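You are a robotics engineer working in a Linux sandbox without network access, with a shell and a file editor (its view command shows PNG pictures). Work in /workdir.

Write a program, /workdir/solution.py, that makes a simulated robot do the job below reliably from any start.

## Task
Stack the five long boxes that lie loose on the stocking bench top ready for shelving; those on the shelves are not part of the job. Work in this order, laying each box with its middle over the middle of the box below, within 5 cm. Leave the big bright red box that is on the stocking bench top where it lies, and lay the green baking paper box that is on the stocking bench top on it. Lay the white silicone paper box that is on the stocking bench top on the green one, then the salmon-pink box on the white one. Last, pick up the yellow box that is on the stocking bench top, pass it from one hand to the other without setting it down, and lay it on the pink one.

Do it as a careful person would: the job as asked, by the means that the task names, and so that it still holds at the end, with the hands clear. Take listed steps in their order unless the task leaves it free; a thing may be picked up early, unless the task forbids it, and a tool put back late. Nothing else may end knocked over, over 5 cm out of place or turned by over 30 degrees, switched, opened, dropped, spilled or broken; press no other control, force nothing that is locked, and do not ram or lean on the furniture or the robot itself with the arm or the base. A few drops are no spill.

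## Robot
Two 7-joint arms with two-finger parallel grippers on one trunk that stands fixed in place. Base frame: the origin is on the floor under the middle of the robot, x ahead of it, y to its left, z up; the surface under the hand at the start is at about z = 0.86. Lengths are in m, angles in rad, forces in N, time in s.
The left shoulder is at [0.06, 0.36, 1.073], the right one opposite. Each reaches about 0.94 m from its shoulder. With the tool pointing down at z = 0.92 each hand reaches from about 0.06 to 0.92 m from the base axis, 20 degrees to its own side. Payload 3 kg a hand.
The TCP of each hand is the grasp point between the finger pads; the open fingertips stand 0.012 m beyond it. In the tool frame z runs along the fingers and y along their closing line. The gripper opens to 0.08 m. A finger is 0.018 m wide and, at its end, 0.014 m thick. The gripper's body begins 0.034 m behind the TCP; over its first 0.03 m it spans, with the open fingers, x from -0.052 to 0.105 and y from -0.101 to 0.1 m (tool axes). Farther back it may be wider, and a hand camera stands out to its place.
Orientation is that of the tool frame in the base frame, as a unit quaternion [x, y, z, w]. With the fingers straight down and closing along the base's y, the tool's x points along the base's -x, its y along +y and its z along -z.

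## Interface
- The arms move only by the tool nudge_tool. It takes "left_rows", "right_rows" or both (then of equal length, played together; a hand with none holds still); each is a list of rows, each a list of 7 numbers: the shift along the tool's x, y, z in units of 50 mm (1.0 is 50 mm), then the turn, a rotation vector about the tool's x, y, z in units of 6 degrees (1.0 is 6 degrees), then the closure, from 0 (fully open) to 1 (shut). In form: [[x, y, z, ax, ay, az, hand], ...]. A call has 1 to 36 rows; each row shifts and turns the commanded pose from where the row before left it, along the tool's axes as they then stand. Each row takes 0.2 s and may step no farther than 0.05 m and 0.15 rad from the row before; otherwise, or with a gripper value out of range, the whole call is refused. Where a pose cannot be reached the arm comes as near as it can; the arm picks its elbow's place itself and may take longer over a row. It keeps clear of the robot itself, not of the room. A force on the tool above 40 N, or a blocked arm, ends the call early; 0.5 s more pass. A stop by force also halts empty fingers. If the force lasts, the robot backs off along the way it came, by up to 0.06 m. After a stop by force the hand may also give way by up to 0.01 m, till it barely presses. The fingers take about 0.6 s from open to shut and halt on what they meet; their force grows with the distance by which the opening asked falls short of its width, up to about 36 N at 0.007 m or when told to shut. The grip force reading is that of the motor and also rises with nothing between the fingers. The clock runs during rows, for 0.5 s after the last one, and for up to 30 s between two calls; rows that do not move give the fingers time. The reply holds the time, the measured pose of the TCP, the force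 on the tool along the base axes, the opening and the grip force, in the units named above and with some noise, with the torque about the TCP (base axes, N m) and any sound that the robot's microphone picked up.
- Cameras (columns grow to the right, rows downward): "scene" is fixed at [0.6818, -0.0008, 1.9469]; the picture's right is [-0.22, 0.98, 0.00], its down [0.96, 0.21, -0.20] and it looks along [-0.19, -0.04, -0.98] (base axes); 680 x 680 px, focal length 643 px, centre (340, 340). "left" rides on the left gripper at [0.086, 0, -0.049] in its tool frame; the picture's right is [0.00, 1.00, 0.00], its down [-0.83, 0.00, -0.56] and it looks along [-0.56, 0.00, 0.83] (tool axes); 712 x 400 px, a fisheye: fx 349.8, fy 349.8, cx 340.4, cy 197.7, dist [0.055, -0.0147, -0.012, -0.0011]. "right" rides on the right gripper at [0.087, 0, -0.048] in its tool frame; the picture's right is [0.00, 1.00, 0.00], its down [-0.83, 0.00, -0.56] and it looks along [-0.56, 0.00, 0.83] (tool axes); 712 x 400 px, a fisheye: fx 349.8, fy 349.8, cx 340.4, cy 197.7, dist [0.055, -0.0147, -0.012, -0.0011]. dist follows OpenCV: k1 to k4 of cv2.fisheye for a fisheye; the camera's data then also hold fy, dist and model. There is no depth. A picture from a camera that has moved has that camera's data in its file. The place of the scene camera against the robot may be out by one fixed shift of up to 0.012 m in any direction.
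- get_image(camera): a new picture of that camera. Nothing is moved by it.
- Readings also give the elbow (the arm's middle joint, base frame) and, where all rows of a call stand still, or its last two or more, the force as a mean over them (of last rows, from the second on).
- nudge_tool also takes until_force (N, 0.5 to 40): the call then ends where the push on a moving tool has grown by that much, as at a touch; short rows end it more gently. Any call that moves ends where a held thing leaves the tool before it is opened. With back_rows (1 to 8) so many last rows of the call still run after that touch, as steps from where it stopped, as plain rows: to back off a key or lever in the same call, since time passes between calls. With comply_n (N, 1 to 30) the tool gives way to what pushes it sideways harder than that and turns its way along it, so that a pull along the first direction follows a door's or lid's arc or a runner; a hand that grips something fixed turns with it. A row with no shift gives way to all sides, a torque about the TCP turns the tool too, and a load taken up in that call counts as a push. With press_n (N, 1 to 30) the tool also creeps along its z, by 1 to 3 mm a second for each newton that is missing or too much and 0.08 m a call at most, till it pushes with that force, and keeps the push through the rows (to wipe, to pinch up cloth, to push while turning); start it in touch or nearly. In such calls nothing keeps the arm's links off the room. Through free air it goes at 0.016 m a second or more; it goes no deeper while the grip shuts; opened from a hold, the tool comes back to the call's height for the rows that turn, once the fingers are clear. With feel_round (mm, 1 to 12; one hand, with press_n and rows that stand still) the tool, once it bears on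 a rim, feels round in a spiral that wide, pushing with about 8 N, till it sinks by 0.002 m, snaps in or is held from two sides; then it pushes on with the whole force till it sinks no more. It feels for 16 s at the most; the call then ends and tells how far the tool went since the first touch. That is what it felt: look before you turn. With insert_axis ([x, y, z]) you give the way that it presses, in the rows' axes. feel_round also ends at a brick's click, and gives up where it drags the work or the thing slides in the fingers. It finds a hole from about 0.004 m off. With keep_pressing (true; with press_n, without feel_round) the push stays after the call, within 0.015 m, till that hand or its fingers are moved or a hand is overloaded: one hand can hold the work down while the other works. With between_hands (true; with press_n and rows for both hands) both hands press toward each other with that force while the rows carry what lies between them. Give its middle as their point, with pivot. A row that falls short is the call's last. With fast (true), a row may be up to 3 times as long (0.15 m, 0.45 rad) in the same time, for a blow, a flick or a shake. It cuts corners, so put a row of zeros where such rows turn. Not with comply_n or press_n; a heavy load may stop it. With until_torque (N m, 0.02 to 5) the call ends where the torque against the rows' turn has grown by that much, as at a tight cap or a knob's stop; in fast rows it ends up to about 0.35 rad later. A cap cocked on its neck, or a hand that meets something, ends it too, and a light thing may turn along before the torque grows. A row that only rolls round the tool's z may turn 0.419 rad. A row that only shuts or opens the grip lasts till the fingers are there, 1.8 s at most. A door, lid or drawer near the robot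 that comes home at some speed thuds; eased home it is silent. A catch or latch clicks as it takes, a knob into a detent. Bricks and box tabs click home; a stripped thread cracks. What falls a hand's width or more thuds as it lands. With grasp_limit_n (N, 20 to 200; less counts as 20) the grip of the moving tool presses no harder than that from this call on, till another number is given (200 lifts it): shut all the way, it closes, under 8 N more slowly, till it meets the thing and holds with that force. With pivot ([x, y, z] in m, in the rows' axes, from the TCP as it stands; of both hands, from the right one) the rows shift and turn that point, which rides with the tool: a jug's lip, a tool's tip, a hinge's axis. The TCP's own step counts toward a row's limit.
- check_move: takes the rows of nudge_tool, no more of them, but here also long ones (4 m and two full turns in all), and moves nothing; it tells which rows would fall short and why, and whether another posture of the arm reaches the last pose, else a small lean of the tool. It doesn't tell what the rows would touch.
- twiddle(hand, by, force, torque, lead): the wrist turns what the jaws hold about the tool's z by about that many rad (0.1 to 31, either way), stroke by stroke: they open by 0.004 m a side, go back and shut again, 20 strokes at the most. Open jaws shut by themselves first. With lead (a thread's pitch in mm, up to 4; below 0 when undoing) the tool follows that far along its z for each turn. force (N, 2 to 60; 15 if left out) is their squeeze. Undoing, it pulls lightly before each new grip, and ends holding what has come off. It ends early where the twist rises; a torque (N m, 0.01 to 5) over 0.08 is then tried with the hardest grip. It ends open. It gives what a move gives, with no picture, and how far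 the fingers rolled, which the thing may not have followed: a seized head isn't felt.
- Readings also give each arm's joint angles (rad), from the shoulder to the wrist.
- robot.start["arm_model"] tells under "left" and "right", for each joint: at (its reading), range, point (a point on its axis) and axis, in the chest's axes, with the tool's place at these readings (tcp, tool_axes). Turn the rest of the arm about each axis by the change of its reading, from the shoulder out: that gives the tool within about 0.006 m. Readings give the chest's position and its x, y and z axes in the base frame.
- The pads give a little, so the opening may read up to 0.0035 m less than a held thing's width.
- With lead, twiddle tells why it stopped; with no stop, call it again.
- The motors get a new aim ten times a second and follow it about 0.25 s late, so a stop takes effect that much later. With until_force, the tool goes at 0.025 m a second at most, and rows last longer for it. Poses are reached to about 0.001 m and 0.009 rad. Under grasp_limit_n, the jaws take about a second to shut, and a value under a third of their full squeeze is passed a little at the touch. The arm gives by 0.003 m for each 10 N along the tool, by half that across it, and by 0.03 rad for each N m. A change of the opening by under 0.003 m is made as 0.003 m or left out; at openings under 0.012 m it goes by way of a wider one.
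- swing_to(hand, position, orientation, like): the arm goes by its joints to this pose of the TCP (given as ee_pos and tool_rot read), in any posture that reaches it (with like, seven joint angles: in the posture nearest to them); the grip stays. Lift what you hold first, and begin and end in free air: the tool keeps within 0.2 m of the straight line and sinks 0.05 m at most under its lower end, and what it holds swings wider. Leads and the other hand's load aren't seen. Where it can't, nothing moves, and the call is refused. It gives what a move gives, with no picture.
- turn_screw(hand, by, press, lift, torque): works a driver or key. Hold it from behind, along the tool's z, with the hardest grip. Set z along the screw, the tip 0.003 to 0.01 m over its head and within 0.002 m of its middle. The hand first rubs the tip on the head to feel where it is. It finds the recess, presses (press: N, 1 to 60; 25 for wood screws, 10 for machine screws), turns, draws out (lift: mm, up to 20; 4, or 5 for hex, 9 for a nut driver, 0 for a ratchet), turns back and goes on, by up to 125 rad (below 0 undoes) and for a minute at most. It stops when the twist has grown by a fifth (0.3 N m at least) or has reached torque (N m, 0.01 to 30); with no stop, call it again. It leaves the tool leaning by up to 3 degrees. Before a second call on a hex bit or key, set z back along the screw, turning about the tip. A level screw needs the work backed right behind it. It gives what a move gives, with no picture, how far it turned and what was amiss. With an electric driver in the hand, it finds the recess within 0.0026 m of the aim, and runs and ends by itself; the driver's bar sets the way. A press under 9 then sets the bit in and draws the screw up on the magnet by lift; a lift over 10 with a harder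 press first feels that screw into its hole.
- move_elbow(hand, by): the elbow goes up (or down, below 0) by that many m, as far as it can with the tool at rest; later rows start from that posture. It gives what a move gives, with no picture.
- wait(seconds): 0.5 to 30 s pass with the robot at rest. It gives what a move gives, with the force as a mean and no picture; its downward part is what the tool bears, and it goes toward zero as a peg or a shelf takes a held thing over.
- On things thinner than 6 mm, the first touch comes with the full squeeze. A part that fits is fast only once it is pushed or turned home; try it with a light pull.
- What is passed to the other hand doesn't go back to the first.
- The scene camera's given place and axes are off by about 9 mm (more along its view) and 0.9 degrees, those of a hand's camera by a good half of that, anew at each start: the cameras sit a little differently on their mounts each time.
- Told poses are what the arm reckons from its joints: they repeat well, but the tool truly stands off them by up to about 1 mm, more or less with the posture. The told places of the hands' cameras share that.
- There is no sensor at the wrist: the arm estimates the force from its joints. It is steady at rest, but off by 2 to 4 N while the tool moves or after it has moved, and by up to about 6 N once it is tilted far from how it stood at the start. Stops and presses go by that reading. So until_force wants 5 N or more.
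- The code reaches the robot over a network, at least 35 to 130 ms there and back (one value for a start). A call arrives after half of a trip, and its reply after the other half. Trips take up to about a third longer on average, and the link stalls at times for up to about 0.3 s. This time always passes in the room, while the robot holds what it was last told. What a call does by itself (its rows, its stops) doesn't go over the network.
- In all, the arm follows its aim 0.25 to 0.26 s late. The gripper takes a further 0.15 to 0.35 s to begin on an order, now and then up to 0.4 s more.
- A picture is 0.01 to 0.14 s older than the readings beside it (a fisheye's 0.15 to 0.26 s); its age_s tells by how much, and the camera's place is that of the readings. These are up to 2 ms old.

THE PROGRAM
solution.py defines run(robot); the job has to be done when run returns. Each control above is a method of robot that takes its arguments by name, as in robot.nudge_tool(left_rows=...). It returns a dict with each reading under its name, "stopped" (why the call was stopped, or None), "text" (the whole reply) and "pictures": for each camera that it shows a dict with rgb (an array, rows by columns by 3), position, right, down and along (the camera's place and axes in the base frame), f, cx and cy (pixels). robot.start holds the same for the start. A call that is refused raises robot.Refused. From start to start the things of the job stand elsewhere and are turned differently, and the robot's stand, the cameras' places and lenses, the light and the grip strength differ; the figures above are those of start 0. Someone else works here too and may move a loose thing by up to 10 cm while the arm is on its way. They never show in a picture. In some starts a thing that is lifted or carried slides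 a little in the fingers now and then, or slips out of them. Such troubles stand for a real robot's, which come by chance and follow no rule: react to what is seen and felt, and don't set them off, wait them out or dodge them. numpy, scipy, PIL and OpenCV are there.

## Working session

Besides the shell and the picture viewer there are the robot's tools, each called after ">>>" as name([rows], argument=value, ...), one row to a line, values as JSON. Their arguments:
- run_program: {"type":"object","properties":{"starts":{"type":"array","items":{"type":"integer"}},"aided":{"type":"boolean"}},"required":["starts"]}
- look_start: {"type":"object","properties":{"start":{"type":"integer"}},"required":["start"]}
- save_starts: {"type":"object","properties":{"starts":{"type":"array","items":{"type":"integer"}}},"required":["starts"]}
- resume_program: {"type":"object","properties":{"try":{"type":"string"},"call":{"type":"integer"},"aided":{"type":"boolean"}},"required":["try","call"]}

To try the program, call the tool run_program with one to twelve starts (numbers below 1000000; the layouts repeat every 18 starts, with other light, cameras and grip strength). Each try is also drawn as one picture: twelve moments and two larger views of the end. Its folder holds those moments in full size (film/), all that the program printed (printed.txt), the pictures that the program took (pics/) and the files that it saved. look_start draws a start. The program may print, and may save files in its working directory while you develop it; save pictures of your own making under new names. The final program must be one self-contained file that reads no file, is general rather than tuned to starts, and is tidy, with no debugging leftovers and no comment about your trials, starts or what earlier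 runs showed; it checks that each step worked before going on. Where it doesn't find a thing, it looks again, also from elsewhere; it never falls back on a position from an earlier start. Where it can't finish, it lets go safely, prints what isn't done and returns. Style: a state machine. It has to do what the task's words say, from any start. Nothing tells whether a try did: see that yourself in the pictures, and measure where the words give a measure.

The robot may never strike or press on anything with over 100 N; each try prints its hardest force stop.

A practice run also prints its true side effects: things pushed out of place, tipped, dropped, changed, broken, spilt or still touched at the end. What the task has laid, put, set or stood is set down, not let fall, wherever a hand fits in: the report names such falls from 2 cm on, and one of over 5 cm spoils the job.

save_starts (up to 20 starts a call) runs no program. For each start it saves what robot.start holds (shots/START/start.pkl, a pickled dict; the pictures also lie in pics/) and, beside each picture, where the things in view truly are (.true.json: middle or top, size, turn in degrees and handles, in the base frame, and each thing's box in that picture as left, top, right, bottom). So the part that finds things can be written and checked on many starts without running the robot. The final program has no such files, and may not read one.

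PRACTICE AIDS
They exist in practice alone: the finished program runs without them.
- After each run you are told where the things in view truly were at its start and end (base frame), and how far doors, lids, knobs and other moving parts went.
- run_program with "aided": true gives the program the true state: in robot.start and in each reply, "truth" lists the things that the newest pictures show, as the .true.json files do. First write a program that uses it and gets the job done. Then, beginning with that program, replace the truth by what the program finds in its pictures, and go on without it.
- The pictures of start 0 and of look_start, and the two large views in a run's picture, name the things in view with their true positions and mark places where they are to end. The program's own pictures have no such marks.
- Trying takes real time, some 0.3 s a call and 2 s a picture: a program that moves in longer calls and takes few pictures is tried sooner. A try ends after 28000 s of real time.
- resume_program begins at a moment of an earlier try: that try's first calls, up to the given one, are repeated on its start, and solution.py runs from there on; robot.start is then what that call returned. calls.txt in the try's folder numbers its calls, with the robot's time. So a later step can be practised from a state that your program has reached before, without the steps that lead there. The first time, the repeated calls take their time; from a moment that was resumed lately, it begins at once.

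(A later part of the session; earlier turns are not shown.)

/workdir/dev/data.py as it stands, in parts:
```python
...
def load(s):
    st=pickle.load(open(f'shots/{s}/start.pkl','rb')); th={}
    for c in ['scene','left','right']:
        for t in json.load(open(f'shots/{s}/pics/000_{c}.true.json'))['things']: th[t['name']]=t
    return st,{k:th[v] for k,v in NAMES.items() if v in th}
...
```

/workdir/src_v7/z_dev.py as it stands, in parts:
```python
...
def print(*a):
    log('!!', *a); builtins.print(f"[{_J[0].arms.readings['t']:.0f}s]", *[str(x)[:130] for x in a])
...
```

```bash
cd /workdir && cut -c1-260 runs/089_start421/log.txt | head -120
```

```text
survey    t8 call5 cpu13.1 r(0.544,-0.289,0.891,-90,0.0)e[-1,1,0,-0.1,t0] g(0.397,-0.352,0.889,-90,0.0)e[-2,0,0,-0.6,t0] y(0.445,0.015,0.885,2,0.0)e[1,3,0,0.1,t0] p(0.657,0.083,0.887,-90,0.0)e[-3,2,-1,-0.2,t0] w(0.646,-0.386,0.885,-79,0.0)e[-1,1,0,-0.5,t0] cam
plan      t8 call5 cpu0.9 white right aside c3.5 grip[1.0, 0.02, 0.015, 0.08, 0.0, 0.0] goal [ 0.72  -0.38   0.885] -90 meet None
   MOVED red call 13 t 36.2 [0.542, -0.29, 0.891] -90.0 -> [0.542, -0.29, 0.921] -90.0 tilt 0 L [0.37, 0.5798, 1.2002] R [0.5421, -0.2881, 0.9334]
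   MOVED red call 16 t 39.1 [0.542, -0.29, 0.921] -90.0 -> [0.524, -0.261, 0.931] -83.0 tilt 0 L [0.37, 0.5799, 1.2002] R [0.5236, -0.2588, 0.9432]
   MOVED red call 18 t 41.7 [0.524, -0.261, 0.931] -83.0 -> [0.524, -0.26, 0.903] -83.0 tilt 0 L [0.37, 0.5798, 1.2002] R [0.5235, -0.2577, 0.9156]
   MOVED red call 19 t 43.8 [0.524, -0.26, 0.903] -83.0 -> [0.525, -0.26, 0.891] -83.0 tilt 0 L [0.37, 0.5798, 1.2002] R [0.524, -0.2578, 0.9033]
   stop call 19 stopped in row 7 (right hand): the force on the tool changed by as much as was asked; the  at [0.524, -0.2578, 0.9033] F [0.0, -0.4, -3.2]
   MOVED by meddling before sight: red by [-0.02   0.031] 7 deg, call 26
sight     t58 call28 cpu1.0 w(0.645,-0.386,0.885,-79,0.0)e[-1,0,0,-0.2,t0]
plan      t58 call28 cpu0.9 white right aside c3.6 grip[1.0, 0.0, 0.023, 0.08, 0.0, -5.0] goal [ 0.72  -0.34   0.885] -90 meet None
sight     t62 call30 cpu0.8 w(0.645,-0.386,0.885,-79,0.0)e[-1,0,0,-0.2,t0]
grasp     t73 call37 cpu0.3 held w(0.644,-0.387,0.914,-79,5.1)e[-1,-1,-2,-0.4,t0] F19.2 q[0.36, 0.375, -0.422, 2.004, 0.171, 0.885, -1.913]
   stop call 41 stopped in row 8 (right hand): the force on the tool changed by as much as was asked; the  at [0.7197, -0.3409, 0.8848] F [-0.2, -0.3, -2.9]
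lay       t84 call43 cpu0.2 w(0.720,-0.340,0.885,-90,0.0)e[-1,0,0,-0.0,t0]
verify    t86 call45 cpu0.1 w(0.720,-0.341,0.885,-90,0.0)e[-0,0,0,0.2,t0]
plan      t86 call45 cpu0.2 green right stack c1.2 grip[1.0, 0.0, 0.015, 0.08, 0.0, 0.0] goal [ 0.524 -0.259  0.951] -83 meet None
sight     t89 call47 cpu0.6 g(0.397,-0.354,0.889,-89,0.0)e[-0,-0,0,-0.3,t0]
grasp     t99 call54 cpu0.3 held g(0.396,-0.353,0.917,-89,0.1)e[-1,-0,-2,-0.4,t0] F20.2 q[0.38, -0.443, -0.417, 2.894, -0.284, 0.675, -1.358]
aim       t102 call57 cpu0.6 held g(0.379,-0.275,0.992,-83,0.1)e[-2,0,-2,0.3,t0] F20.7 q[0.51, -0.637, -0.264, 2.822, -0.192, 0.949, -1.29]
   stop call 61 stopped in row 10 (right hand): the force on the tool changed by as much as was asked; the at [0.524, -0.2589, 0.964] F [-0.4, -0.7, -4.0]
lay       t114 call64 cpu0.3 g(0.524,-0.259,0.951,-83,0.0)e[-2,-1,0,0.5,t0]
verify    t116 call66 cpu0.1 g(0.523,-0.249,0.951,-83,0.0)e[-11,-1,0,0.2,t0]
plan      t116 call66 cpu0.1 white right stack c0.7 grip[1.0, 0.0, 0.023, 0.08, 0.0, 0.0] goal [ 0.523 -0.249  1.005] -83 meet None
sight     t118 call68 cpu0.7 w(0.720,-0.340,0.885,-90,0.0)e[-1,-0,0,0.1,t0]
grasp     t129 call75 cpu0.4 held w(0.720,-0.340,0.918,-90,0.5)e[-1,-0,3,0.3,t0] F19.9 q[0.351, 0.534, -0.361, 1.765, 0.229, 0.881, -1.684]
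aim       t133 call78 cpu0.6 held w(0.681,-0.228,1.042,-83,0.4)e[-1,-0,-1,0.1,t0] F20.0 q[0.522, 0.297, -0.346, 1.759, 0.106, 1.101, -1.553]
   stop call 79 injected in row 6 of 11 at [0.5328, -0.2469, 1.0509] F [0.5, -0.4, -0.3]
   FELL white {'centre': [0.628, -0.234, 0.885], 'yaw': 100.0, 'tilt': 180}
!! Setback in lay: the right hand did not get there: injected in row 6 of 11
recover   t138 call81 cpu0.0 
survey    t142 call83 cpu1.4 r(0.524,-0.259,0.891,-83,0.0)e[-2,-1,0,-0.5,t0] g(0.523,-0.249,0.951,-83,0.0)e[-11,0,0,0.2,t0] y(0.444,0.014,0.885,2,0.0)e[-0,2,0,0.2,t0] p(0.656,0.081,0.887,90,0.0)e[1,-1,-1,0.0,t0] w(0.628,-0.233,0.885,-80,0.0)e[-1,0,0,0.1,t180] 
plan      t142 call83 cpu4.9 pink left aside c1.2 grip[1.0, 0.0, 0.023, 0.08, 0.0, 0.0] goal [0.56  0.14  0.888] 165 meet None
sight     t152 call85 cpu0.2 p(0.657,0.080,0.887,90,0.0)e[-0,-2,-1,-0.0,t0]
grasp     t162 call92 cpu0.3 held p(0.657,0.081,0.917,90,0.4)e[1,1,-0,0.1,t0] F20.2 q[0.618, 0.51, -0.204, 1.765, 0.124, 0.881, -1.21]
   stop call 93 injected in row 12 of 18 at [0.5673, 0.1369, 0.9351] F [0.2, -0.4, -0.3]
   FELL pink {'centre': [0.582, 0.126, 0.887], 'yaw': -32.0, 'tilt': 0}
!! Setback in lay: the left hand did not get there: injected in row 12 of 18
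recover   t169 call95 cpu0.0 
survey    t173 call97 cpu1.3 r(0.524,-0.259,0.891,-83,0.0)e[-2,-1,0,-0.5,t0] g(0.523,-0.249,0.951,-83,0.0)e[-11,0,0,0.2,t0] y(0.444,0.014,0.885,2,0.0)e[-0,2,0,0.2,t0] p(0.583,0.128,0.887,-32,0.0)e[-0,3,0,-0.3,t0] w(0.628,-0.233,0.885,-80,0.0)e[-1,0,0,0.1,t180]
plan      t173 call97 cpu2.1 white right pull c1.7 press1,0,0 by [ 0.06 -0.02  0.  ]
sight     t180 call99 cpu0.3 w(0.628,-0.234,0.885,-80,0.0)e[-0,-0,0,0.2,t180]
   stop call 101 stopped in row 9 (right hand): the force on the tool changed by as much as was asked; the  at [0.6198, -0.2356, 0.9216] F [0.7, -0.2, -0.2]
   MOVED white call 102 t 188.6 [0.628, -0.234, 0.885] 100.0 -> [0.685, -0.251, 0.885] 99.0 tilt 180 L [0.3707, 0.5817, 1.1986] R [0.6762, -0.2543, 0.921]
pull      t193 call105 cpu0.0 w(0.685,-0.254,0.885,-80,0.0)e[3,-1,0,1.2,t180]
verify    t195 call107 cpu0.1 w(0.685,-0.251,0.885,-81,0.0)e[-0,-0,0,-0.1,t180]
plan      t195 call107 cpu0.1 white right stack c0.4 grip[1.0, 0.0, 0.023, 0.08, 0.0, 0.0] goal [ 0.523 -0.249  1.005] -83 meet None
sight     t198 call109 cpu0.4 w(0.685,-0.250,0.885,-81,0.0)e[-1,-0,0,-0.0,t180]
inspect   t202 call111 cpu0.6 white FELL? tilt 180 -> roll [ 0.39 -0.55] by right [(1, 0.01), (0, 0.22)]
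sight     t207 call113 cpu0.3 w(0.685,-0.251,0.885,-81,0.0)e[-0,-0,0,-0.1,t180]
grasp     t218 call120 cpu0.4 held w(0.685,-0.251,0.914,-81,0.2)e[-0,0,-1,-0.1,t180] F20.4 q[0.923, 0.609, -0.841, 1.854, 0.567, 0.932, -1.909]
   stop call 124 stopped in row 10 (right hand): the force on the tool changed by as much as was asked; the at [0.4142, -0.5458, 0.9004] F [-0.7, -0.7, -3.6]
roll      t239 call129 cpu0.4 w(0.440,-0.540,0.885,-75,0.0)e[0,1,0,0.0,t90]
verify    t240 call131 cpu0.1 w(0.440,-0.539,0.885,-75,0.0)e[-1,1,0,-0.0,t90]
plan      t240 call131 cpu0.1 white right stack c0.5 grip[1.0, 0.0, 0.023, 0.08, 0.0, 0.0] goal [ 0.523 -0.249  1.005] -83 meet None
sight     t242 call133 cpu0.4 w(0.439,-0.539,0.885,-75,0.0)e[-1,1,0,-0.0,t90]
inspect   t246 call135 cpu0.1 white FELL? tilt 90 -> stack [(-1, -0.01), (0, -0.03)]
sight     t250 call137 cpu0.4 w(0.440,-0.539,0.885,-75,0.0)e[-1,1,0,-0.1,t90]
grasp     t261 call144 cpu0.3 held w(0.440,-0.539,0.915,-75,0.3)e[-1,-0,-1,-0.0,t90] F20.1 q[0.869, -0.433, -1.377, 2.613, -0.663, 0.737, -1.796]
aim       t265 call147 cpu0.5 held w(0.379,-0.266,1.045,-83,0.3)e[-2,-1,-2,0.4,t90] F20.7 q[0.831, -0.756, -0.52, 2.733, -0.387, 1.127, -1.087]
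   stop call 148 injected in row 5 of 10 at [0.5121, -0.2509, 1.0483] F [-0.5, -0.4, -1.1]
   FELL white {'centre': [0.465, -0.259, 0.885], 'yaw': 98.0, 'tilt': 90}
!! Setback in lay: the right hand did not get there: injected in row 5 of 10
recover   t271 call150 cpu0.0 
survey    t274 call152 cpu1.4 r(0.524,-0.259,0.891,-83,0.0)e[-2,-1,0,-0.5,t0] g(0.523,-0.249,0.951,-83,0.0)e[-11,0,0,0.2,t0] y(0.444,0.014,0.885,2,0.0)e[-0,2,0,0.2,t0] p(0.583,0.128,0.887,-32,0.0)e[-0,3,0,-0.3,t0] w(0.480,-0.255,0.885,-83,0.0)e[-2,15,0,-0.5,t9
plan      t274 call152 cpu3.9 green right aside c0.2 grip[1.0, 0.0, 0.023, 0.08, 0.0, 0.0] goal [ 0.7   -0.26   0.889] -75 meet None
sight     t282 call154 cpu0.1 g(0.522,-0.244,0.951,-83,0.0)e[-16,-0,0,0.4,t0]
grasp     t292 call161 cpu0.5 held g(0.524,-0.259,0.980,-83,0.3)e[-1,0,-1,0.4,t0] F20.1 q[1.011, -0.138, -0.763, 2.419, -0.124, 0.824, -1.363]
   stop call 165 stopped in row 8 (right hand): the force on the tool changed by as much as was asked; the  at [0.6965, -0.2465, 0.8952] F [-0.1, -1.2, -3.8]
lay       t304 call167 cpu0.2 g(0.700,-0.260,0.889,-75,0.0)e[-2,-0,0,-0.0,t0]
verify    t306 call169 cpu0.1 g(0.701,-0.262,0.889,-75,0.0)e[-0,-0,0,-0.3,t0]
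plan      t306 call169 cpu3.2 white left pull c3.2 press1,0,0 by [-0.12 -0.02  0.  ]
sight     t318 call172 cpu0.4 w(0.479,-0.258,0.885,-82,0.0)e[1,14,0,-0.5,t90]
   stop call 174 stopped in row 8 (left hand): the force on the tool changed by as much as was asked; the c at [0.4673, -0.2584, 0.922] F [-3.5, 0.8, 0.8]
   MOVED white call 175 t 327.8 [0.465, -0.259, 0.885] 98.0 -> [0.35, -0.272, 0.885] 98.0 tilt 90 L [0.351, -0.272, 0.9216] R [0.37, -0.5805, 1.1988]
pull      t332 call178 cpu0.0 w(0.361,-0.271,0.885,-82,0.0)e[0,11,0,-0.5,t90]
!! Setback in verify: the white box does not lie where it was laid
recover   t337 call182 cpu0.0 w(0.361,-0.271,0.885,-82,0.0)e[0,11,0,-0.5,t90]
survey    t343 call184 cpu1.5 r(0.524,-0.258,0.891,-83,0.0)e[-2,-1,0,-0.5,t0] g(0.701,-0.261,0.889,-76,0.0)e[-1,0,0,-0.5,t0] y(0.444,0.014,0.885,2,0.0)e[-0,2,0,0.2,t0] p(0.583,0.128,0.887,-32,0.0)e[-0,3,0,-0.3,t0] w(0.350,-0.271,0.885,-82,0.0)e[-1,0,0,0.2,t90]
plan      t343 call184 cpu0.1 green right stack c0.2 grip[1.0, 0.0, 0.023, 0.08, 0.0, 0.0] goal [ 0.524 -0.258  0.951] -83 meet None
sight     t348 call186 cpu0.3 g(0.700,-0.262,0.889,-75,0.0)e[-1,-1,0,-0.3,t0]
grasp     t358 call193 cpu0.4 held g(0.699,-0.261,0.917,-75,0.1)e[-1,-1,-2,-0.1,t0] F20.4 q[0.77, 0.579, -0.698, 1.805, 0.454, 0.925, -1.958]
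aim       t361 call196 cpu0.9 held g(0.682,-0.237,0.990,-82,0.1)e[-1,-1,-2,-0.1,t0] F19.7 q[0.899, 0.447, -0.798, 1.815, 0.365, 1.033, -1.747]
   stop call 200 stopped in row 8 (right hand): the force on the tool changed by as much as was asked; the  at [0.5233, -0.2602, 0.9555] F [0.4, -0.1, -3.0]
lay       t373 call203 cpu0.4 g(0.524,-0.258,0.951,-83,0.0)e[-2,0,0,0.5,t0]
verify    t375 call205 cpu0.1 g(0.522,-0.249,0.951,-83,0.0)e[-11,-0,0,0.4,t0]
plan      t375 call205 cpu0.1 white right stack c0.4 grip[1.0, 0.0, 0.023, 0.08, 0.0, 0.0] goal [ 0.522 -0.249  1.005] -83 meet None
sight     t377 call207 cpu0.9 w(0.350,-0.272,0.885,-82,0.0)e[-0,-0,0,0.5,t90]
inspect   t382 call209 cpu0.6 white FELL? tilt 90 -> roll [ 0.39 -0.55] by right [(1, 0.26), (0, -0.04)]
sight     t386 call211 cpu0.9 w(0.350,-0.272,0.885,-82,0.0)e[-0,-0,0,0.5,t90]
grasp     t389 call213 cpu0.5 w(0.350,-0.272,0.885,-82,0.0)e[-0,-0,0,0.5,t90]
sight     t391 call215 cpu0.9 w(0.350,-0.272,0.885,-82,0.0)e[-0,-0,0,0.4,t90]
grasp     t403 call222 cpu0.7 held w(0.350,-0.271,0.911,-81,0.3)e[-2,-0,-4,0.6,t90] F20.4 q[0.857, -0.595, -0.712, 2.979, -0.588, 0.726, -1.023]
   stop call 226 stopped in row 11 (right hand): the force on the tool changed by as much as was asked; the at [0.4158, -0.5484, 0.8993] F [-1.3, -0.1, -3.5]
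roll      t423 call231 cpu0.2 w(0.440,-0.540,0.885,-75,0.0)e[-2,-1,0,0.0,t0]
verify    t424 call233 cpu0.1 w(0.442,-0.541,0.885,-75,0.0)e[-1,0,0,0.2,t0]
plan      t424 call233 cpu0.1 white right stack c0.5 grip[1.0, 0.0, 0.023, 0.08, 0.0, 0.0] goal [ 0.522 -0.249  1.005] -83 meet None
sight     t426 call235 cpu0.4 w(0.442,-0.541,0.885,-75,0.0)e[-1,0,0,0.2,t0]
inspect   t430 call237 cpu0.1 white FELL? tilt 0 -> stack [(-1, 0.01), (0, -0.01)]
sight     t434 call239 cpu0.4 w(0.442,-0.541,0.885,-75,0.0)e[-1,0,0,0.1,t0]
grasp     t445 call246 cpu0.3 held w(0.442,-0.541,0.914,-75,0.4)e[-1,0,-1,0.2,t0] F20.2 q[0.88, -0.442, -1.393, 2.609, -0.677, 0.731, -1.792]
aim       t449 call249 cpu0.5 held w(0.378,-0.266,1.046,-83,0.3)e[-2,0,-1,0.3,t0] F20.5 q[0.845, -0.77, -0.525, 2.737, -0.403, 1.134, -1.07]
   stop call 253 stopped in row 10 (right hand): the force on the tool changed by as much as was asked; the at [0.5222, -0.2487, 1.0046] F [-0.5, -0.3, -1.8]
lay       t461 call256 cpu0.4 w(0.522,-0.249,1.005,-83,0.0)e[-1,0,0,0.4,t0]
verify    t463 call258 cpu0.1 w(0.522,-0.250,1.005,-83,0.0)e[0,0,0,0.2,t0]
plan      t463 call258 cpu0.1 pink right stack c0.9 grip[1.0, 0.0, 0.023, 0.08, 0.0, 0.0] goal [ 0.522 -0.25   1.058] -83 meet None
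sight     t466 call260 cpu0.4 p(0.583,0.126,0.887,-32,0.0)e[0,1,0,-0.0,t0]
inspect   t481 call265 cpu0.3 pink FELL? tilt 0 -> stack [(1, -0.0), (0, -0.01), (-1, -0.01), (0, -0.0)]
sight     t491 call268 cpu0.5 p(0.584,0.125,0.887,-32,0.0)e[3,-0,0,-0.1,t0]
grasp     t502 call275 cpu0.3 held p(0.582,0.126,0.915,-32,0.3)e[-1,-1,-2,-0.0,t0] F20.2 q[1.1, 0.719, -0.457, 1.48, 0.344, 1.021, -2.021]
aim       t508 call278 cpu0.9 held p(0.681,-0.230,1.097,-83,0.2)e[-0,-0,-2,0.3,t0] F20.1 q[0.937, 0.342, -0.848, 1.665, 0.267, 1.251, -1.663]
   stop call 282 stopped in row 9 (right hand): the force on the tool changed by as much as was asked; the  at [0.523, -0.2531, 1.0605] F [-0.4, 0.4, 0.5]
lay       t520 call285 cpu0.4 p(0.522,-0.250,1.058,-83,0.0)e[-1,1,1,0.2,t0]
verify    t522 call287 cpu0.1 p(0.523,-0.252,1.058,-83,0.0)e[1,0,1,0.2,t0]
plan      t522 call287 cpu0.1 yellow right stack c4.3 grip[-1.0, 0.047, 0.018, 0.08, 14.0, 0.0] goal [ 0.523 -0.252  1.11 ] 97 meet [0.44 0.16 0.96]
sight     t526 call289 cpu0.2 y(0.443,0.013,0.885,2,0.0)e[-1,1,0,0.3,t0]
grasp     t537 call296 cpu0.5 held y(0.444,0.012,0.914,2,0.1)e[0,-0,-1,0.2,t0] F20.4 q[0.974, 0.052, -0.129, 2.492, -0.389, 0.456, 1.147]
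!! Setback in pass: the left hand met something on its way to the yellow box
recover   t558 call305 cpu0.3 held y(0.439,0.156,0.949,90,0.4)e[-3,1,-5,0.0,t0] F20.4 q[0.777, 0.23, 0.096, 2.129, 0.237, 0.611, -0.887]
   stop call 309 stopped in row 9 (right hand): the force on the tool changed by as much as was asked; the  at [0.4194, 0.0954, 0.8908] F [-1.1, 0.3, -3.3]
lay       t568 call311 cpu0.2 y(0.420,0.140,0.885,90,0.0)e[-4,1,0,0.0,t0]
```

```bash
cd /workdir && cat > dev/t_elb.py <<'E'
import pickle,sys,numpy as np
c=pickle.load(open(f'/workdir/runs/{sys.argv[1]}/calls.pkl','rb'))
a,b=int(sys.argv[2]),int(sys.argv[3])
for i,(k,kw,r) in enumerate(c):
    if a<=i<=b and k!='get_image':
        h='left' if 'left_rows' in kw else 'right' if 'right_rows' in kw else kw.get('hand','left')
        if len(sys.argv)>4 and h!=sys.argv[4]: continue
        t=r.get('text','')
        print(i,k[:5],h[0],np.round(r[h+'_ee_pos'],2),r[h+'_joint angles'],np.round(r[h+'_elbow'],2),(r.get('stopped') or '')[:40], 'OTHERARM' if 'other arm' in t else '')
E
python3 dev/t_elb.py 089_start421 0 420 left | cut -c1-170; sed -n 120,200p runs/089_start421/log.txt | cut -c1-200
```

```text
0 start l [0.6  0.03 1.1 ] [0.473, 0.241, 0.079, 1.688, -0.019, 1.213, 0.559] [0.2  0.28 1.36]  
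2 nudge l [0.37 0.58 1.2 ] [0.243, -0.742, -0.616, 2.271, -0.405, 1.518, -1.787] [-0.09  0.45  1.35]  
25 nudge l [0.37 0.58 1.2 ] [0.243, -0.742, -0.616, 2.271, -0.405, 1.518, -1.785] [-0.09  0.45  1.35]  
26 nudge l [0.37 0.58 1.2 ] [0.243, -0.742, -0.616, 2.271, -0.405, 1.518, -1.785] [-0.09  0.45  1.35]  
84 nudge l [0.66 0.08 1.04] [0.614, 0.367, -0.206, 1.66, 0.079, 1.126, -1.182] [0.22 0.26 1.34]  
86 nudge l [0.66 0.08 0.94] [0.635, 0.48, -0.223, 1.751, 0.124, 0.927, -1.208] [0.25 0.25 1.32]  
88 nudge l [0.66 0.08 0.89] [0.618, 0.557, -0.201, 1.773, 0.14, 0.827, -1.218] [0.26 0.24 1.3 ]  
89 nudge l [0.66 0.08 0.89] [0.618, 0.557, -0.201, 1.773, 0.14, 0.827, -1.218] [0.26 0.24 1.3 ]  
90 nudge l [0.66 0.08 0.92] [0.618, 0.51, -0.204, 1.765, 0.124, 0.881, -1.21] [0.25 0.24 1.31]  
93 nudge l [0.57 0.14 0.94] [0.801, 0.215, -0.389, 2.19, 0.113, 0.754, -0.01] [0.18 0.28 1.36] injected in row 12 of 18 
94 nudge l [0.57 0.14 0.94] [0.799, 0.216, -0.389, 2.189, 0.113, 0.756, -0.012] [0.18 0.28 1.37]  
95 nudge l [0.57 0.14 0.98] [0.803, 0.129, -0.394, 2.154, 0.059, 0.869, 0.024] [0.16 0.3  1.38]  
96 nudge l [0.37 0.58 1.2 ] [0.545, -0.915, -0.771, 2.243, -0.588, 1.637, -1.609] [-0.09  0.52  1.31]  
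171 nudge l [ 0.47 -0.26  1.07] [1.197, 0.679, -0.337, 1.112, 0.215, 1.382, -2.124] [0.18 0.13 1.27]  
173 nudge l [ 0.47 -0.26  0.94] [1.215, 0.768, -0.321, 1.312, 0.25, 1.101, -2.15] [0.18 0.11 1.25]  
174 nudge l [ 0.47 -0.26  0.92] [1.21, 0.785, -0.311, 1.318, 0.25, 1.077, -2.149] [0.18 0.11 1.24] stopped in row 8 (left hand): the force  
175 nudge l [ 0.35 -0.27  0.92] [1.361, 0.625, -0.269, 1.585, 0.19, 0.958, -1.984] [0.13 0.12 1.28]  
176 nudge l [ 0.35 -0.27  0.92] [1.361, 0.625, -0.269, 1.585, 0.19, 0.958, -1.984] [0.13 0.12 1.28]  
177 nudge l [ 0.35 -0.27  0.97] [1.354, 0.564, -0.265, 1.56, 0.164, 1.04, -1.969] [0.13 0.13 1.3 ]  
178 nudge l [ 0.35 -0.27  0.97] [1.356, 0.557, -0.264, 1.557, 0.161, 1.051, -1.965] [0.13 0.14 1.3 ]  
179 nudge l [ 0.36 -0.27  1.04] [1.326, 0.517, -0.257, 1.45, 0.136, 1.192, -1.962] [0.14 0.15 1.31]  
181 nudge l [ 0.36 -0.27  1.04] [1.328, 0.517, -0.257, 1.45, 0.136, 1.192, -1.962] [0.14 0.15 1.31]  
182 nudge l [ 0.36 -0.27  1.09] [1.344, 0.496, -0.291, 1.358, 0.143, 1.309, -1.963] [0.13 0.15 1.31]  
183 nudge l [0.37 0.58 1.2 ] [0.597, -0.958, -0.78, 2.236, -0.618, 1.674, -1.567] [-0.09  0.53  1.3 ]  
262 nudge l [0.61 0.18 1.04] [1.333, 0.271, -1.077, 1.972, 0.269, 1.058, -2.0] [0.16 0.26 1.37]  
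264 nudge l [0.55 0.07 1.04] [1.862, 0.782, -1.588, 1.988, 0.82, 1.29, 0.986] [0.08 0.12 1.3 ]  
266 nudge l [0.37 0.58 1.2 ] [1.785, 0.693, -2.602, 2.272, 0.337, 1.492, -2.525] [0.07 0.21 1.36]  
298 nudge l [0.37 0.58 1.2 ] [1.784, 0.695, -2.599, 2.272, 0.339, 1.492, -2.525] [0.07 0.21 1.36]  
299 nudge l [0.44 0.28 1.06] [2.136, 0.902, -2.206, 2.534, 0.918, 1.445, -2.122] [-0.    0.14  1.31]  
301 nudge l [0.44 0.22 1.  ] [2.196, 0.904, -2.014, 2.58, 1.082, 1.319, -2.047] [-0.01  0.13  1.3 ]  
302 nudge l [0.44 0.21 0.98] [2.85, 0.363, -2.506, 2.663, 0.623, 0.803, -1.698] [0.03 0.3  1.39]  OTHERARM
303 nudge l [0.44 0.21 0.98] [2.85, 0.365, -2.506, 2.663, 0.623, 0.803, -1.698] [0.03 0.3  1.39]  
304 nudge l [0.44 0.22 1.02] [2.665, 0.532, -2.423, 2.615, 0.684, 1.019, -1.784] [-0.01  0.26  1.38]  
305 nudge l [0.37 0.58 1.2 ] [1.777, 0.693, -2.595, 2.278, 0.347, 1.485, -2.532] [0.07 0.21 1.36]  
326 nudge l [0.37 0.58 1.2 ] [1.775, 0.695, -2.595, 2.276, 0.347, 1.487, -2.532] [0.07 0.21 1.36]  
327 nudge l [0.44 0.28 1.06] [2.136, 0.897, -2.208, 2.539, 0.93, 1.435, -2.131] [-0.    0.14  1.31]  
329 nudge l [0.44 0.21 1.  ] [2.197, 0.902, -2.011, 2.58, 1.091, 1.312, -2.046] [-0.01  0.13  1.3 ]  
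330 nudge l [0.44 0.21 0.99] [2.189, 0.888, -1.951, 2.588, 1.131, 1.271, -2.049] [-0.01  0.13  1.3 ]  OTHERARM
331 nudge l [0.44 0.21 0.99] [2.19, 0.888, -1.953, 2.588, 1.131, 1.271, -2.049] [-0.01  0.13  1.3 ]  
332 nudge l [0.44 0.23 1.03] [2.197, 0.913, -2.086, 2.552, 1.026, 1.368, -2.039] [-0.01  0.14  1.3 ]  
333 nudge l [0.37 0.58 1.2 ] [1.785, 0.689, -2.597, 2.269, 0.333, 1.489, -2.522] [0.07 0.21 1.36]  
359 nudge l [0.37 0.58 1.2 ] [1.785, 0.693, -2.597, 2.272, 0.335, 1.489, -2.522] [0.07 0.21 1.36]  
360 nudge l [0.44 0.28 1.06] [2.145, 0.897, -2.21, 2.536, 0.913, 1.44, -2.121] [-0.    0.14  1.31]  
362 nudge l [0.44 0.21 1.01] [2.21, 0.913, -2.016, 2.573, 1.068, 1.323, -2.025] [-0.02  0.13  1.29]  
363 nudge l [0.44 0.2  0.99] [2.798, 0.403, -2.452, 2.651, 0.637, 0.845, -1.7] [0.02 0.29 1.39]  OTHERARM
364 nudge l [0.44 0.2  0.99] [2.798, 0.403, -2.452, 2.651, 0.639, 0.845, -1.7] [0.02 0.29 1.39]  
365 nudge l [0.44 0.22 1.03] [2.613, 0.576, -2.375, 2.595, 0.707, 1.068, -1.794] [-0.02  0.25  1.37]  
366 nudge l [0.37 0.58 1.2 ] [1.794, 0.684, -2.602, 2.271, 0.328, 1.491, -2.515] [0.07 0.21 1.36]  
387 nudge l [0.37 0.58 1.2 ] [1.792, 0.686, -2.601, 2.271, 0.33, 1.489, -2.515] [0.07 0.21 1.36]  
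388 nudge l [0.44 0.28 1.06] [2.15, 0.876, -2.21, 2.534, 0.913, 1.422, -2.114] [0.   0.15 1.31]  
390 nudge l [0.44 0.21 1.  ] [2.206, 0.876, -2.012, 2.576, 1.072, 1.295, -2.032] [-0.01  0.14  1.3 ]  
391 nudge l [0.44 0.21 0.98] [2.213, 0.827, -1.963, 2.59, 1.091, 1.222, -2.023] [-0.01  0.15  1.31]  OTHERARM
392 nudge l [0.44 0.21 0.98] [2.213, 0.827, -1.963, 2.59, 1.091, 1.222, -2.023] [-0.01  0.15  1.31]  
393 nudge l [0.44 0.23 1.03] [2.229, 0.864, -2.098, 2.552, 0.988, 1.332, -2.012] [-0.01  0.15  1.31]  
394 nudge l [0.37 0.58 1.2 ] [1.766, 0.705, -2.585, 2.271, 0.347, 1.492, -2.538] [0.07 0.2  1.36]  
405 nudge l [0.42 0.19 1.04] [2.239, 1.136, -2.023, 2.496, 0.953, 1.468, -1.906] [-0.05  0.1   1.24]  
407 nudge l [0.42 0.19 0.94] [2.185, 0.983, -1.815, 2.646, 1.297, 1.272, -2.089] [-0.02  0.11  1.26]  
409 nudge l [0.42 0.19 0.89] [2.107, 0.96, -1.651, 2.656, 1.419, 1.19, -2.154] [-0.    0.1   1.26]  
410 nudge l [0.42 0.19 0.89] [2.107, 0.96, -1.651, 2.656, 1.419, 1.19, -2.154] [-0.    0.1   1.26]  
411 nudge l [0.42 0.19 0.92] [2.159, 0.969, -1.756, 2.653, 1.337, 1.234, -2.11] [-0.01  0.11  1.26]  
414 nudge l [0.44 0.21 0.96] [2.131, 0.958, -1.868, 2.604, 1.223, 1.304, -2.105] [-0.    0.11  1.27]  
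lay       t568 call311 cpu0.2 y(0.420,0.140,0.885,90,0.0)e[-4,1,0,0.0,t0]
verify    t570 call313 cpu0.1 y(0.420,0.144,0.885,90,0.0)e[0,1,0,-0.1,t0]
plan      t570 call313 cpu0.0 y(0.420,0.144,0.885,90,0.0)e[0,1,0,-0.1,t0]
survey    t575 call315 cpu0.8 r(0.524,-0.258,0.891,-83,0.0)e[-2,-1,0,-0.5,t0] g(0.522,-0.249,0.951,-83,0.0)e[-11,-0,1,0.4,t0] w(0.522,-0.250,1.005,-83,0.0)e[0,-1,1,0.2,t0] p(0.523,-0.252,1.058,-83,0.0
plan      t575 call315 cpu0.1 yellow right stack c3.2 grip[1.0, 0.047, 0.018, 0.08, 14.0, 0.0] goal [ 0.523 -0.252  1.11 ] -83 meet [0.44 0.16 0.96]
sight     t581 call317 cpu0.2 y(0.420,0.143,0.885,-90,0.0)e[1,-1,0,-0.1,t0]
grasp     t592 call324 cpu0.4 held y(0.421,0.146,0.914,-90,0.4)e[-2,-0,-1,0.0,t0] F20.5 q[0.803, 0.243, 0.084, 2.231, 0.272, 0.503, -0.916]
!! Setback in pass: the left hand met something on its way to the yellow box
recover   t608 call333 cpu0.3 held y(0.441,0.154,0.950,-90,0.7)e[3,-0,-5,-0.0,t0] F20.8 q[0.792, 0.225, 0.077, 2.133, 0.239, 0.611, -0.89]
   stop call 337 stopped in row 10 (right hand): the force on the tool changed by as much as was asked; the at [0.4214, 0.0937, 0.8914] F [-0.5, 0.0, -3.2]
lay       t618 call339 cpu0.2 y(0.420,0.140,0.885,-90,0.0)e[3,-2,0,-0.0,t0]
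verify    t620 call341 cpu0.1 y(0.422,0.142,0.885,-90,0.0)e[1,0,0,0.1,t0]
plan      t620 call341 cpu0.0 y(0.422,0.142,0.885,-90,0.0)e[1,0,0,0.1,t0]
survey    t626 call344 cpu0.8 r(0.524,-0.258,0.891,-83,0.0)e[-2,-1,0,-0.5,t0] g(0.522,-0.249,0.951,-83,0.0)e[-11,-0,1,0.4,t0] w(0.522,-0.250,1.005,-83,0.0)e[0,-1,1,0.2,t0] p(0.523,-0.252,1.058,-83,0.0
plan      t626 call344 cpu0.1 yellow right stack c3.2 grip[1.0, 0.047, 0.018, 0.08, 14.0, 0.0] goal [ 0.523 -0.252  1.11 ] -83 meet [0.44 0.16 0.96]
sight     t632 call346 cpu0.2 y(0.422,0.143,0.885,-90,0.0)e[0,0,0,0.1,t0]
grasp     t635 call348 cpu0.6 y(0.422,0.143,0.885,-90,0.0)e[0,0,0,0.1,t0]
sight     t638 call350 cpu0.2 y(0.422,0.142,0.885,-90,0.0)e[1,-0,0,0.1,t0]
grasp     t649 call357 cpu0.4 held y(0.422,0.147,0.915,-90,0.1)e[-3,-0,-4,0.2,t1] F20.9 q[0.787, 0.239, 0.099, 2.236, 0.283, 0.494, -0.932]
!! Setback in pass: the left hand met something on its way to the yellow box
recover   t666 call366 cpu0.3 held y(0.440,0.153,0.955,-90,1.2)e[3,-1,-4,0.2,t0] F20.3 q[0.778, 0.218, 0.091, 2.142, 0.246, 0.609, -0.901]
   stop call 370 stopped in row 10 (right hand): the force on the tool changed by as much as was asked; the at [0.4197, 0.0937, 0.8883] F [0.0, 0.8, -4.2]
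lay       t676 call372 cpu0.1 y(0.420,0.140,0.885,-90,0.0)e[4,-1,0,-0.0,t0]
verify    t678 call374 cpu0.1 y(0.421,0.143,0.885,-90,0.0)e[1,-0,0,-0.3,t0]
plan      t678 call374 cpu0.0 y(0.421,0.143,0.885,-90,0.0)e[1,-0,0,-0.3,t0]
survey    t683 call376 cpu0.8 r(0.524,-0.258,0.891,-83,0.0)e[-2,-1,0,-0.5,t0] g(0.522,-0.249,0.951,-83,0.0)e[-11,-0,1,0.4,t0] w(0.522,-0.250,1.005,-83,0.0)e[0,-1,1,0.2,t0] p(0.523,-0.252,1.058,-83,0.0
plan      t683 call376 cpu0.1 yellow right stack c3.2 grip[1.0, 0.047, 0.018, 0.08, 14.0, 0.0] goal [ 0.523 -0.252  1.11 ] -83 meet [0.44 0.16 0.96]
sight     t688 call378 cpu0.2 y(0.421,0.144,0.885,-90,0.0)e[0,-0,0,-0.3,t0]
grasp     t700 call385 cpu0.4 held y(0.423,0.147,0.914,-91,0.2)e[-3,-0,-1,-0.7,t0] F19.9 q[0.857, 0.246, 0.03, 2.227, 0.298, 0.497, -0.925]
!! Setback in pass: the left hand met something on its way to the yellow box
recover   t716 call394 cpu0.4 held y(0.442,0.153,0.950,-90,0.7)e[3,0,-5,-1.0,t0] F19.9 q[0.845, 0.227, 0.023, 2.131, 0.26, 0.609, -0.906]
   stop call 398 stopped in row 10 (right hand): the force on the tool changed by as much as was asked; the at [0.4224, 0.0949, 0.8915] F [-1.5, 0.8, -2.3]
lay       t726 call400 cpu0.2 y(0.420,0.140,0.885,-90,0.0)e[3,-3,0,-0.0,t0]
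verify    t728 call402 cpu0.1 y(0.423,0.142,0.885,-90,0.0)e[1,-0,0,0.3,t0]
plan      t728 call402 cpu0.0 y(0.423,0.142,0.885,-90,0.0)e[1,-0,0,0.3,t0]
survey    t733 call404 cpu0.9 r(0.524,-0.258,0.891,-83,0.0)e[-2,-1,0,-0.5,t0] g(0.522,-0.249,0.951,-83,0.0)e[-11,-0,1,0.4,t0] w(0.522,-0.250,1.005,-83,0.0)e[0,-1,1,0.2,t0] p(0.523,-0.252,1.058,-83,0.0
plan      t733 call404 cpu0.1 yellow left stack c3.2 grip[-1.0, 0.047, 0.018, 0.08, 14.0, 0.0] goal [ 0.523 -0.252  1.11 ] -83 meet [0.44 0.16 0.96]
sight     t738 call406 cpu0.2 y(0.425,0.143,0.885,-90,0.0)e[0,2,0,0.1,t0]
grasp     t748 call413 cpu0.4 held y(0.423,0.145,0.914,-90,0.7)e[-2,0,-1,-0.5,t0] F19.8 q[2.159, 0.969, -1.756, 2.653, 1.337, 1.234, -2.11]
!! Setback in pass: the right hand met something on its way to the yellow box
recover   t769 call422 cpu0.4 held y(0.438,0.161,0.949,-90,0.1)e[-3,-1,-6,-0.5,t0] F20.0 q[2.133, 0.958, -1.868, 2.604, 1.223, 1.304, -2.105]
   stop call 426 stopped in row 9 (left hand): the force on the tool changed by as much as was asked; the c at [0.4188, 0.1854, 0.8914] F [-2.7, -0.4, -1.1]
lay       t779 call428 cpu0.1 y(0.420,0.140,0.885,-90,0.0)e[-2,1,0,-0.0,t0]
verify    t781 call430 cpu0.1 y(0.421,0.137,0.885,-90,0.0)e[1,2,0,-0.4,t0]
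plan      t781 call430 cpu0.0 y(0.421,0.137,0.885,-90,0.0)e[1,2,0,-0.4,t0]
survey    t785 call432 cpu0.8 r(0.524,-0.258,0.891,-83,0.0)e[-2,-1,0,-0.5,t0] g(0.522,-0.249,0.951,-83,0.0)e[-11,-0,1,0.4,t0] w(0.522,-0.250,1.005,-83,0.0)e[0,-1,1,0.2,t0] p(0.523,-0.252,1.058,-83,0.0
plan      t785 call432 cpu0.1 yellow right stack c3.2 grip[1.0, 0.047, 0.018, 0.08, 14.0, 0.0] goal [ 0.523 -0.252  1.11 ] -83 meet [0.44 0.16 0.96]
sight     t790 call434 cpu0.2 y(0.419,0.139,0.885,-90,0.0)e[-1,-0,0,-0.2,t0]
grasp     t801 call441 cpu0.5 held y(0.418,0.140,0.914,-90,0.4)e[-2,-0,-1,-0.3,t0] F20.2 q[2.777, -0.709, -1.89, 2.199, -0.855, 0.674, -0.148]
pass_over t830 call456 cpu0.2 held y(0.439,0.160,0.947,-90,0.1)e[-4,-0,-7,0.2,t0] F20.8 q[2.34, 0.579, -1.979, 2.632, 0.97, 0.958, -1.923]
aim       t836 call459 cpu0.7 held y(0.379,-0.272,1.148,-83,0.3)e[-2,1,-6,-0.1,t1] F21.6 q[2.126, 0.806, -1.548, 1.548, 0.974, 1.431, -0.873]
   stop call 463 stopped in row 10 (left hand): the force on the tool changed by as much as was asked; the  at [0.5179, -0.2113, 1.1113] F [-0.3, 0.4, 2.3]
lay       t848 call466 cpu0.4 y(0.523,-0.252,1.110,-83,0.0)e[-1,-1,1,0.2,t0]
verify    t850 call468 cpu0.1 y(0.523,-0.252,1.110,-83,0.0)e[-1,-1,1,0.2,t0]
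plan      t850 call468 cpu0.0 y(0.523,-0.252,1.110,-83,0.0)e[-1,-1,1,0.2,t0]
survey    t857 call471 cpu0.3 r(0.524,-0.258,0.891,-83,0.0)e[-2,-1,0,-0.5,t0] g(0.522,-0.249,0.951,-83,0.0)e[-11,-0,1,0.4,t0] w(0.522,-0.250,1.005,-83,0.0)e[0,-1,1,0.2,t0] p(0.523,-0.252,1.058,-83,0.0
plan      t857 call471 cpu0.0 y(0.523,-0.252,1.110,-83,0.0)e[-1,-1,1,0.2,t0]
!! The five boxes are stacked.
```

```bash
cd /workdir && cat > dev/t_park.py <<'E'
import pickle,glob,numpy as np,collections
rows=[]
for f in sorted(glob.glob('/workdir/runs/*/calls.pkl')):
    try: c=pickle.load(open(f,'rb'))
    except Exception: continue
    seen=set()
    for i,(k,kw,r) in enumerate(c):
        if k=='get_image' or 'left_ee_pos' not in r: continue
        for h,s in (('left',1),('right',-1)):
            if np.linalg.norm(np.array(r[h+'_ee_pos'])-[0.37,s*0.58,1.2])<0.01:
                q=np.array(r[h+'_joint angles']); key=(h,tuple(np.round(q[:3]*2)))
                if key not in seen:
                    seen.add(key); rows.append((f.split('/')[3],i,h,q,np.array(r[h+'_elbow'])*[1,s,1]))
print(len(rows))
H=collections.Counter((round(r[3][2]*2)/2) for r in rows); print(sorted(H.items()))
for lo,hi in ((-3.2,-2),(-2,-1.25),(-1.25,-0.75),(-0.75,0),(0,1),(1,3.2)):
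    R=[r for r in rows if lo<=r[3][2]<hi]
    print('q3',lo,hi,len(R))
    for r in R[:: max(1,len(R)//5)][:6]: print('  ',r[0],r[1],r[2],np.round(r[3],2),np.round(r[4],2))
E
python3 dev/t_park.py; cat dev/probe_unfold.py | head -40
```

```text
689
[(-2.5, 21), (-1.0, 107), (-0.5, 465), (0.0, 68), (0.5, 17), (1.0, 3), (2.5, 8)]
q3 -3.2 -2 21
   029_start73 157 left [ 1.75  0.71 -2.58  2.28  0.36  1.5  -2.55] [0.08 0.2  1.36]
   042_start312 265 right [ 1.54  0.8  -2.45  2.25  0.47  1.57 -2.66] [0.12 0.18 1.34]
   046_start303 208 right [ 1.54  0.8  -2.46  2.26  0.47  1.56 -2.66] [0.12 0.18 1.34]
   089_start1429 156 right [ 1.6   0.78 -2.49  2.26  0.44  1.54 -2.62] [0.11 0.18 1.34]
   089_start720005 129 left [ 1.77  0.7  -2.59  2.28  0.35  1.49 -2.53] [0.07 0.21 1.36]
   089_start830025 374 left [ 1.75  0.7  -2.57  2.28  0.36  1.49 -2.54] [0.08 0.2  1.36]
q3 -2 -1.25 0
q3 -1.25 -0.75 104
   010_start4 109 right [ 0.65 -1.01 -0.8   2.24 -0.66  1.7  -1.53] [-0.09  0.55  1.29]
   027_start37 2 left [ 0.78 -1.12 -0.82  2.22 -0.74  1.79 -1.44] [-0.08  0.58  1.26]
   031_start214 92 left [ 0.59 -0.96 -0.78  2.23 -0.62  1.67 -1.57] [-0.09  0.53  1.3 ]
   041_start1 68 right [ 1.15 -1.47 -0.77  2.16 -0.97  2.14 -1.18] [-0.01  0.67  1.16]
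   065_start2005 147 right [ 0.55 -0.92 -0.77  2.25 -0.59  1.64 -1.6 ] [-0.09  0.52  1.31]
   089_start421 96 left [ 0.55 -0.92 -0.77  2.24 -0.59  1.64 -1.61] [-0.09  0.52  1.31]
q3 -0.75 0 503
   008_start4 1 right [ 0.26 -0.75 -0.63  2.26 -0.41  1.53 -1.78] [-0.09  0.45  1.35]
   027_start30 91 left [ 0.5  -0.88 -0.75  2.25 -0.56  1.62 -1.63] [-0.09  0.51  1.32]
   030_start209 1 right [ 0.14 -0.7  -0.56  2.27 -0.35  1.49 -1.85] [-0.08  0.42  1.36]
   034_start302 1 right [ 0.07 -0.67 -0.51  2.28 -0.31  1.48 -1.88] [-0.08  0.41  1.36]
   046_start301 71 left [ 0.39 -0.82 -0.7   2.26 -0.49  1.57 -1.7 ] [-0.09  0.48  1.34]
   089_start830025 1 right [ 0.17 -0.71 -0.58  2.27 -0.36  1.5  -1.83] [-0.08  0.43  1.36]
q3 0 1 53
   011_start0 139 right [-0.93 -0.58  0.24  2.28  0.13  1.43 -2.31] [0.01 0.26 1.38]
   029_start73 161 right [-0.76 -0.57  0.11  2.29  0.06  1.42 -2.24] [-0.01  0.28  1.38]
   034_start302 123 right [-0.95 -0.59  0.26  2.29  0.14  1.43 -2.32] [0.01 0.26 1.38]
   039_start0 283 left [-1.75 -0.9   0.76  2.25  0.57  1.62 -2.76] [0.15 0.16 1.32]
   042_start316 166 right [-0.8  -0.57  0.14  2.29  0.08  1.42 -2.27] [-0.    0.28  1.38]
   047_start311 170 left [-0.76 -0.56  0.1   2.29  0.06  1.42 -2.25] [-0.01  0.29  1.38]
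q3 1 3.2 8
   042_start310 157 right [-2.44  1.06  2.33  2.23 -0.69  1.74 -1.49] [-0.09  0.56  1.28]
   042_start310 249 right [-2.24  1.23  2.31  2.2  -0.82  1.89 -1.36] [-0.07  0.62  1.23]
   042_start310 271 right [-2.19  1.28  2.32  2.19 -0.85  1.94 -1.31] [-0.06  0.63  1.22]
   042_start314 100 right [-2.52  1.    2.35  2.25 -0.64  1.68 -1.54] [-0.1   0.54  1.29]
   042_start319 477 right [-2.3   1.19  2.32  2.22 -0.79  1.85 -1.38] [-0.08  0.6   1.24]
   042_start319 501 right [-2.24  1.23  2.31  2.2  -0.82  1.9  -1.34] [-0.07  0.62  1.23]

def run(robot):
    arms = Arms(robot); hand='right'
    cmd=arms._command
    def spy(c,**k):
        s=cmd(c,**k); r=arms.readings
        print(r['t'], r['right_ee_pos'], r['right_joint angles'], s); return s
    arms._command=spy
    print(arms.is_inside_out(hand))
    robot.start['right_joint angles']=arms.models[hand]['at']
    arms.unfold(hand)
```

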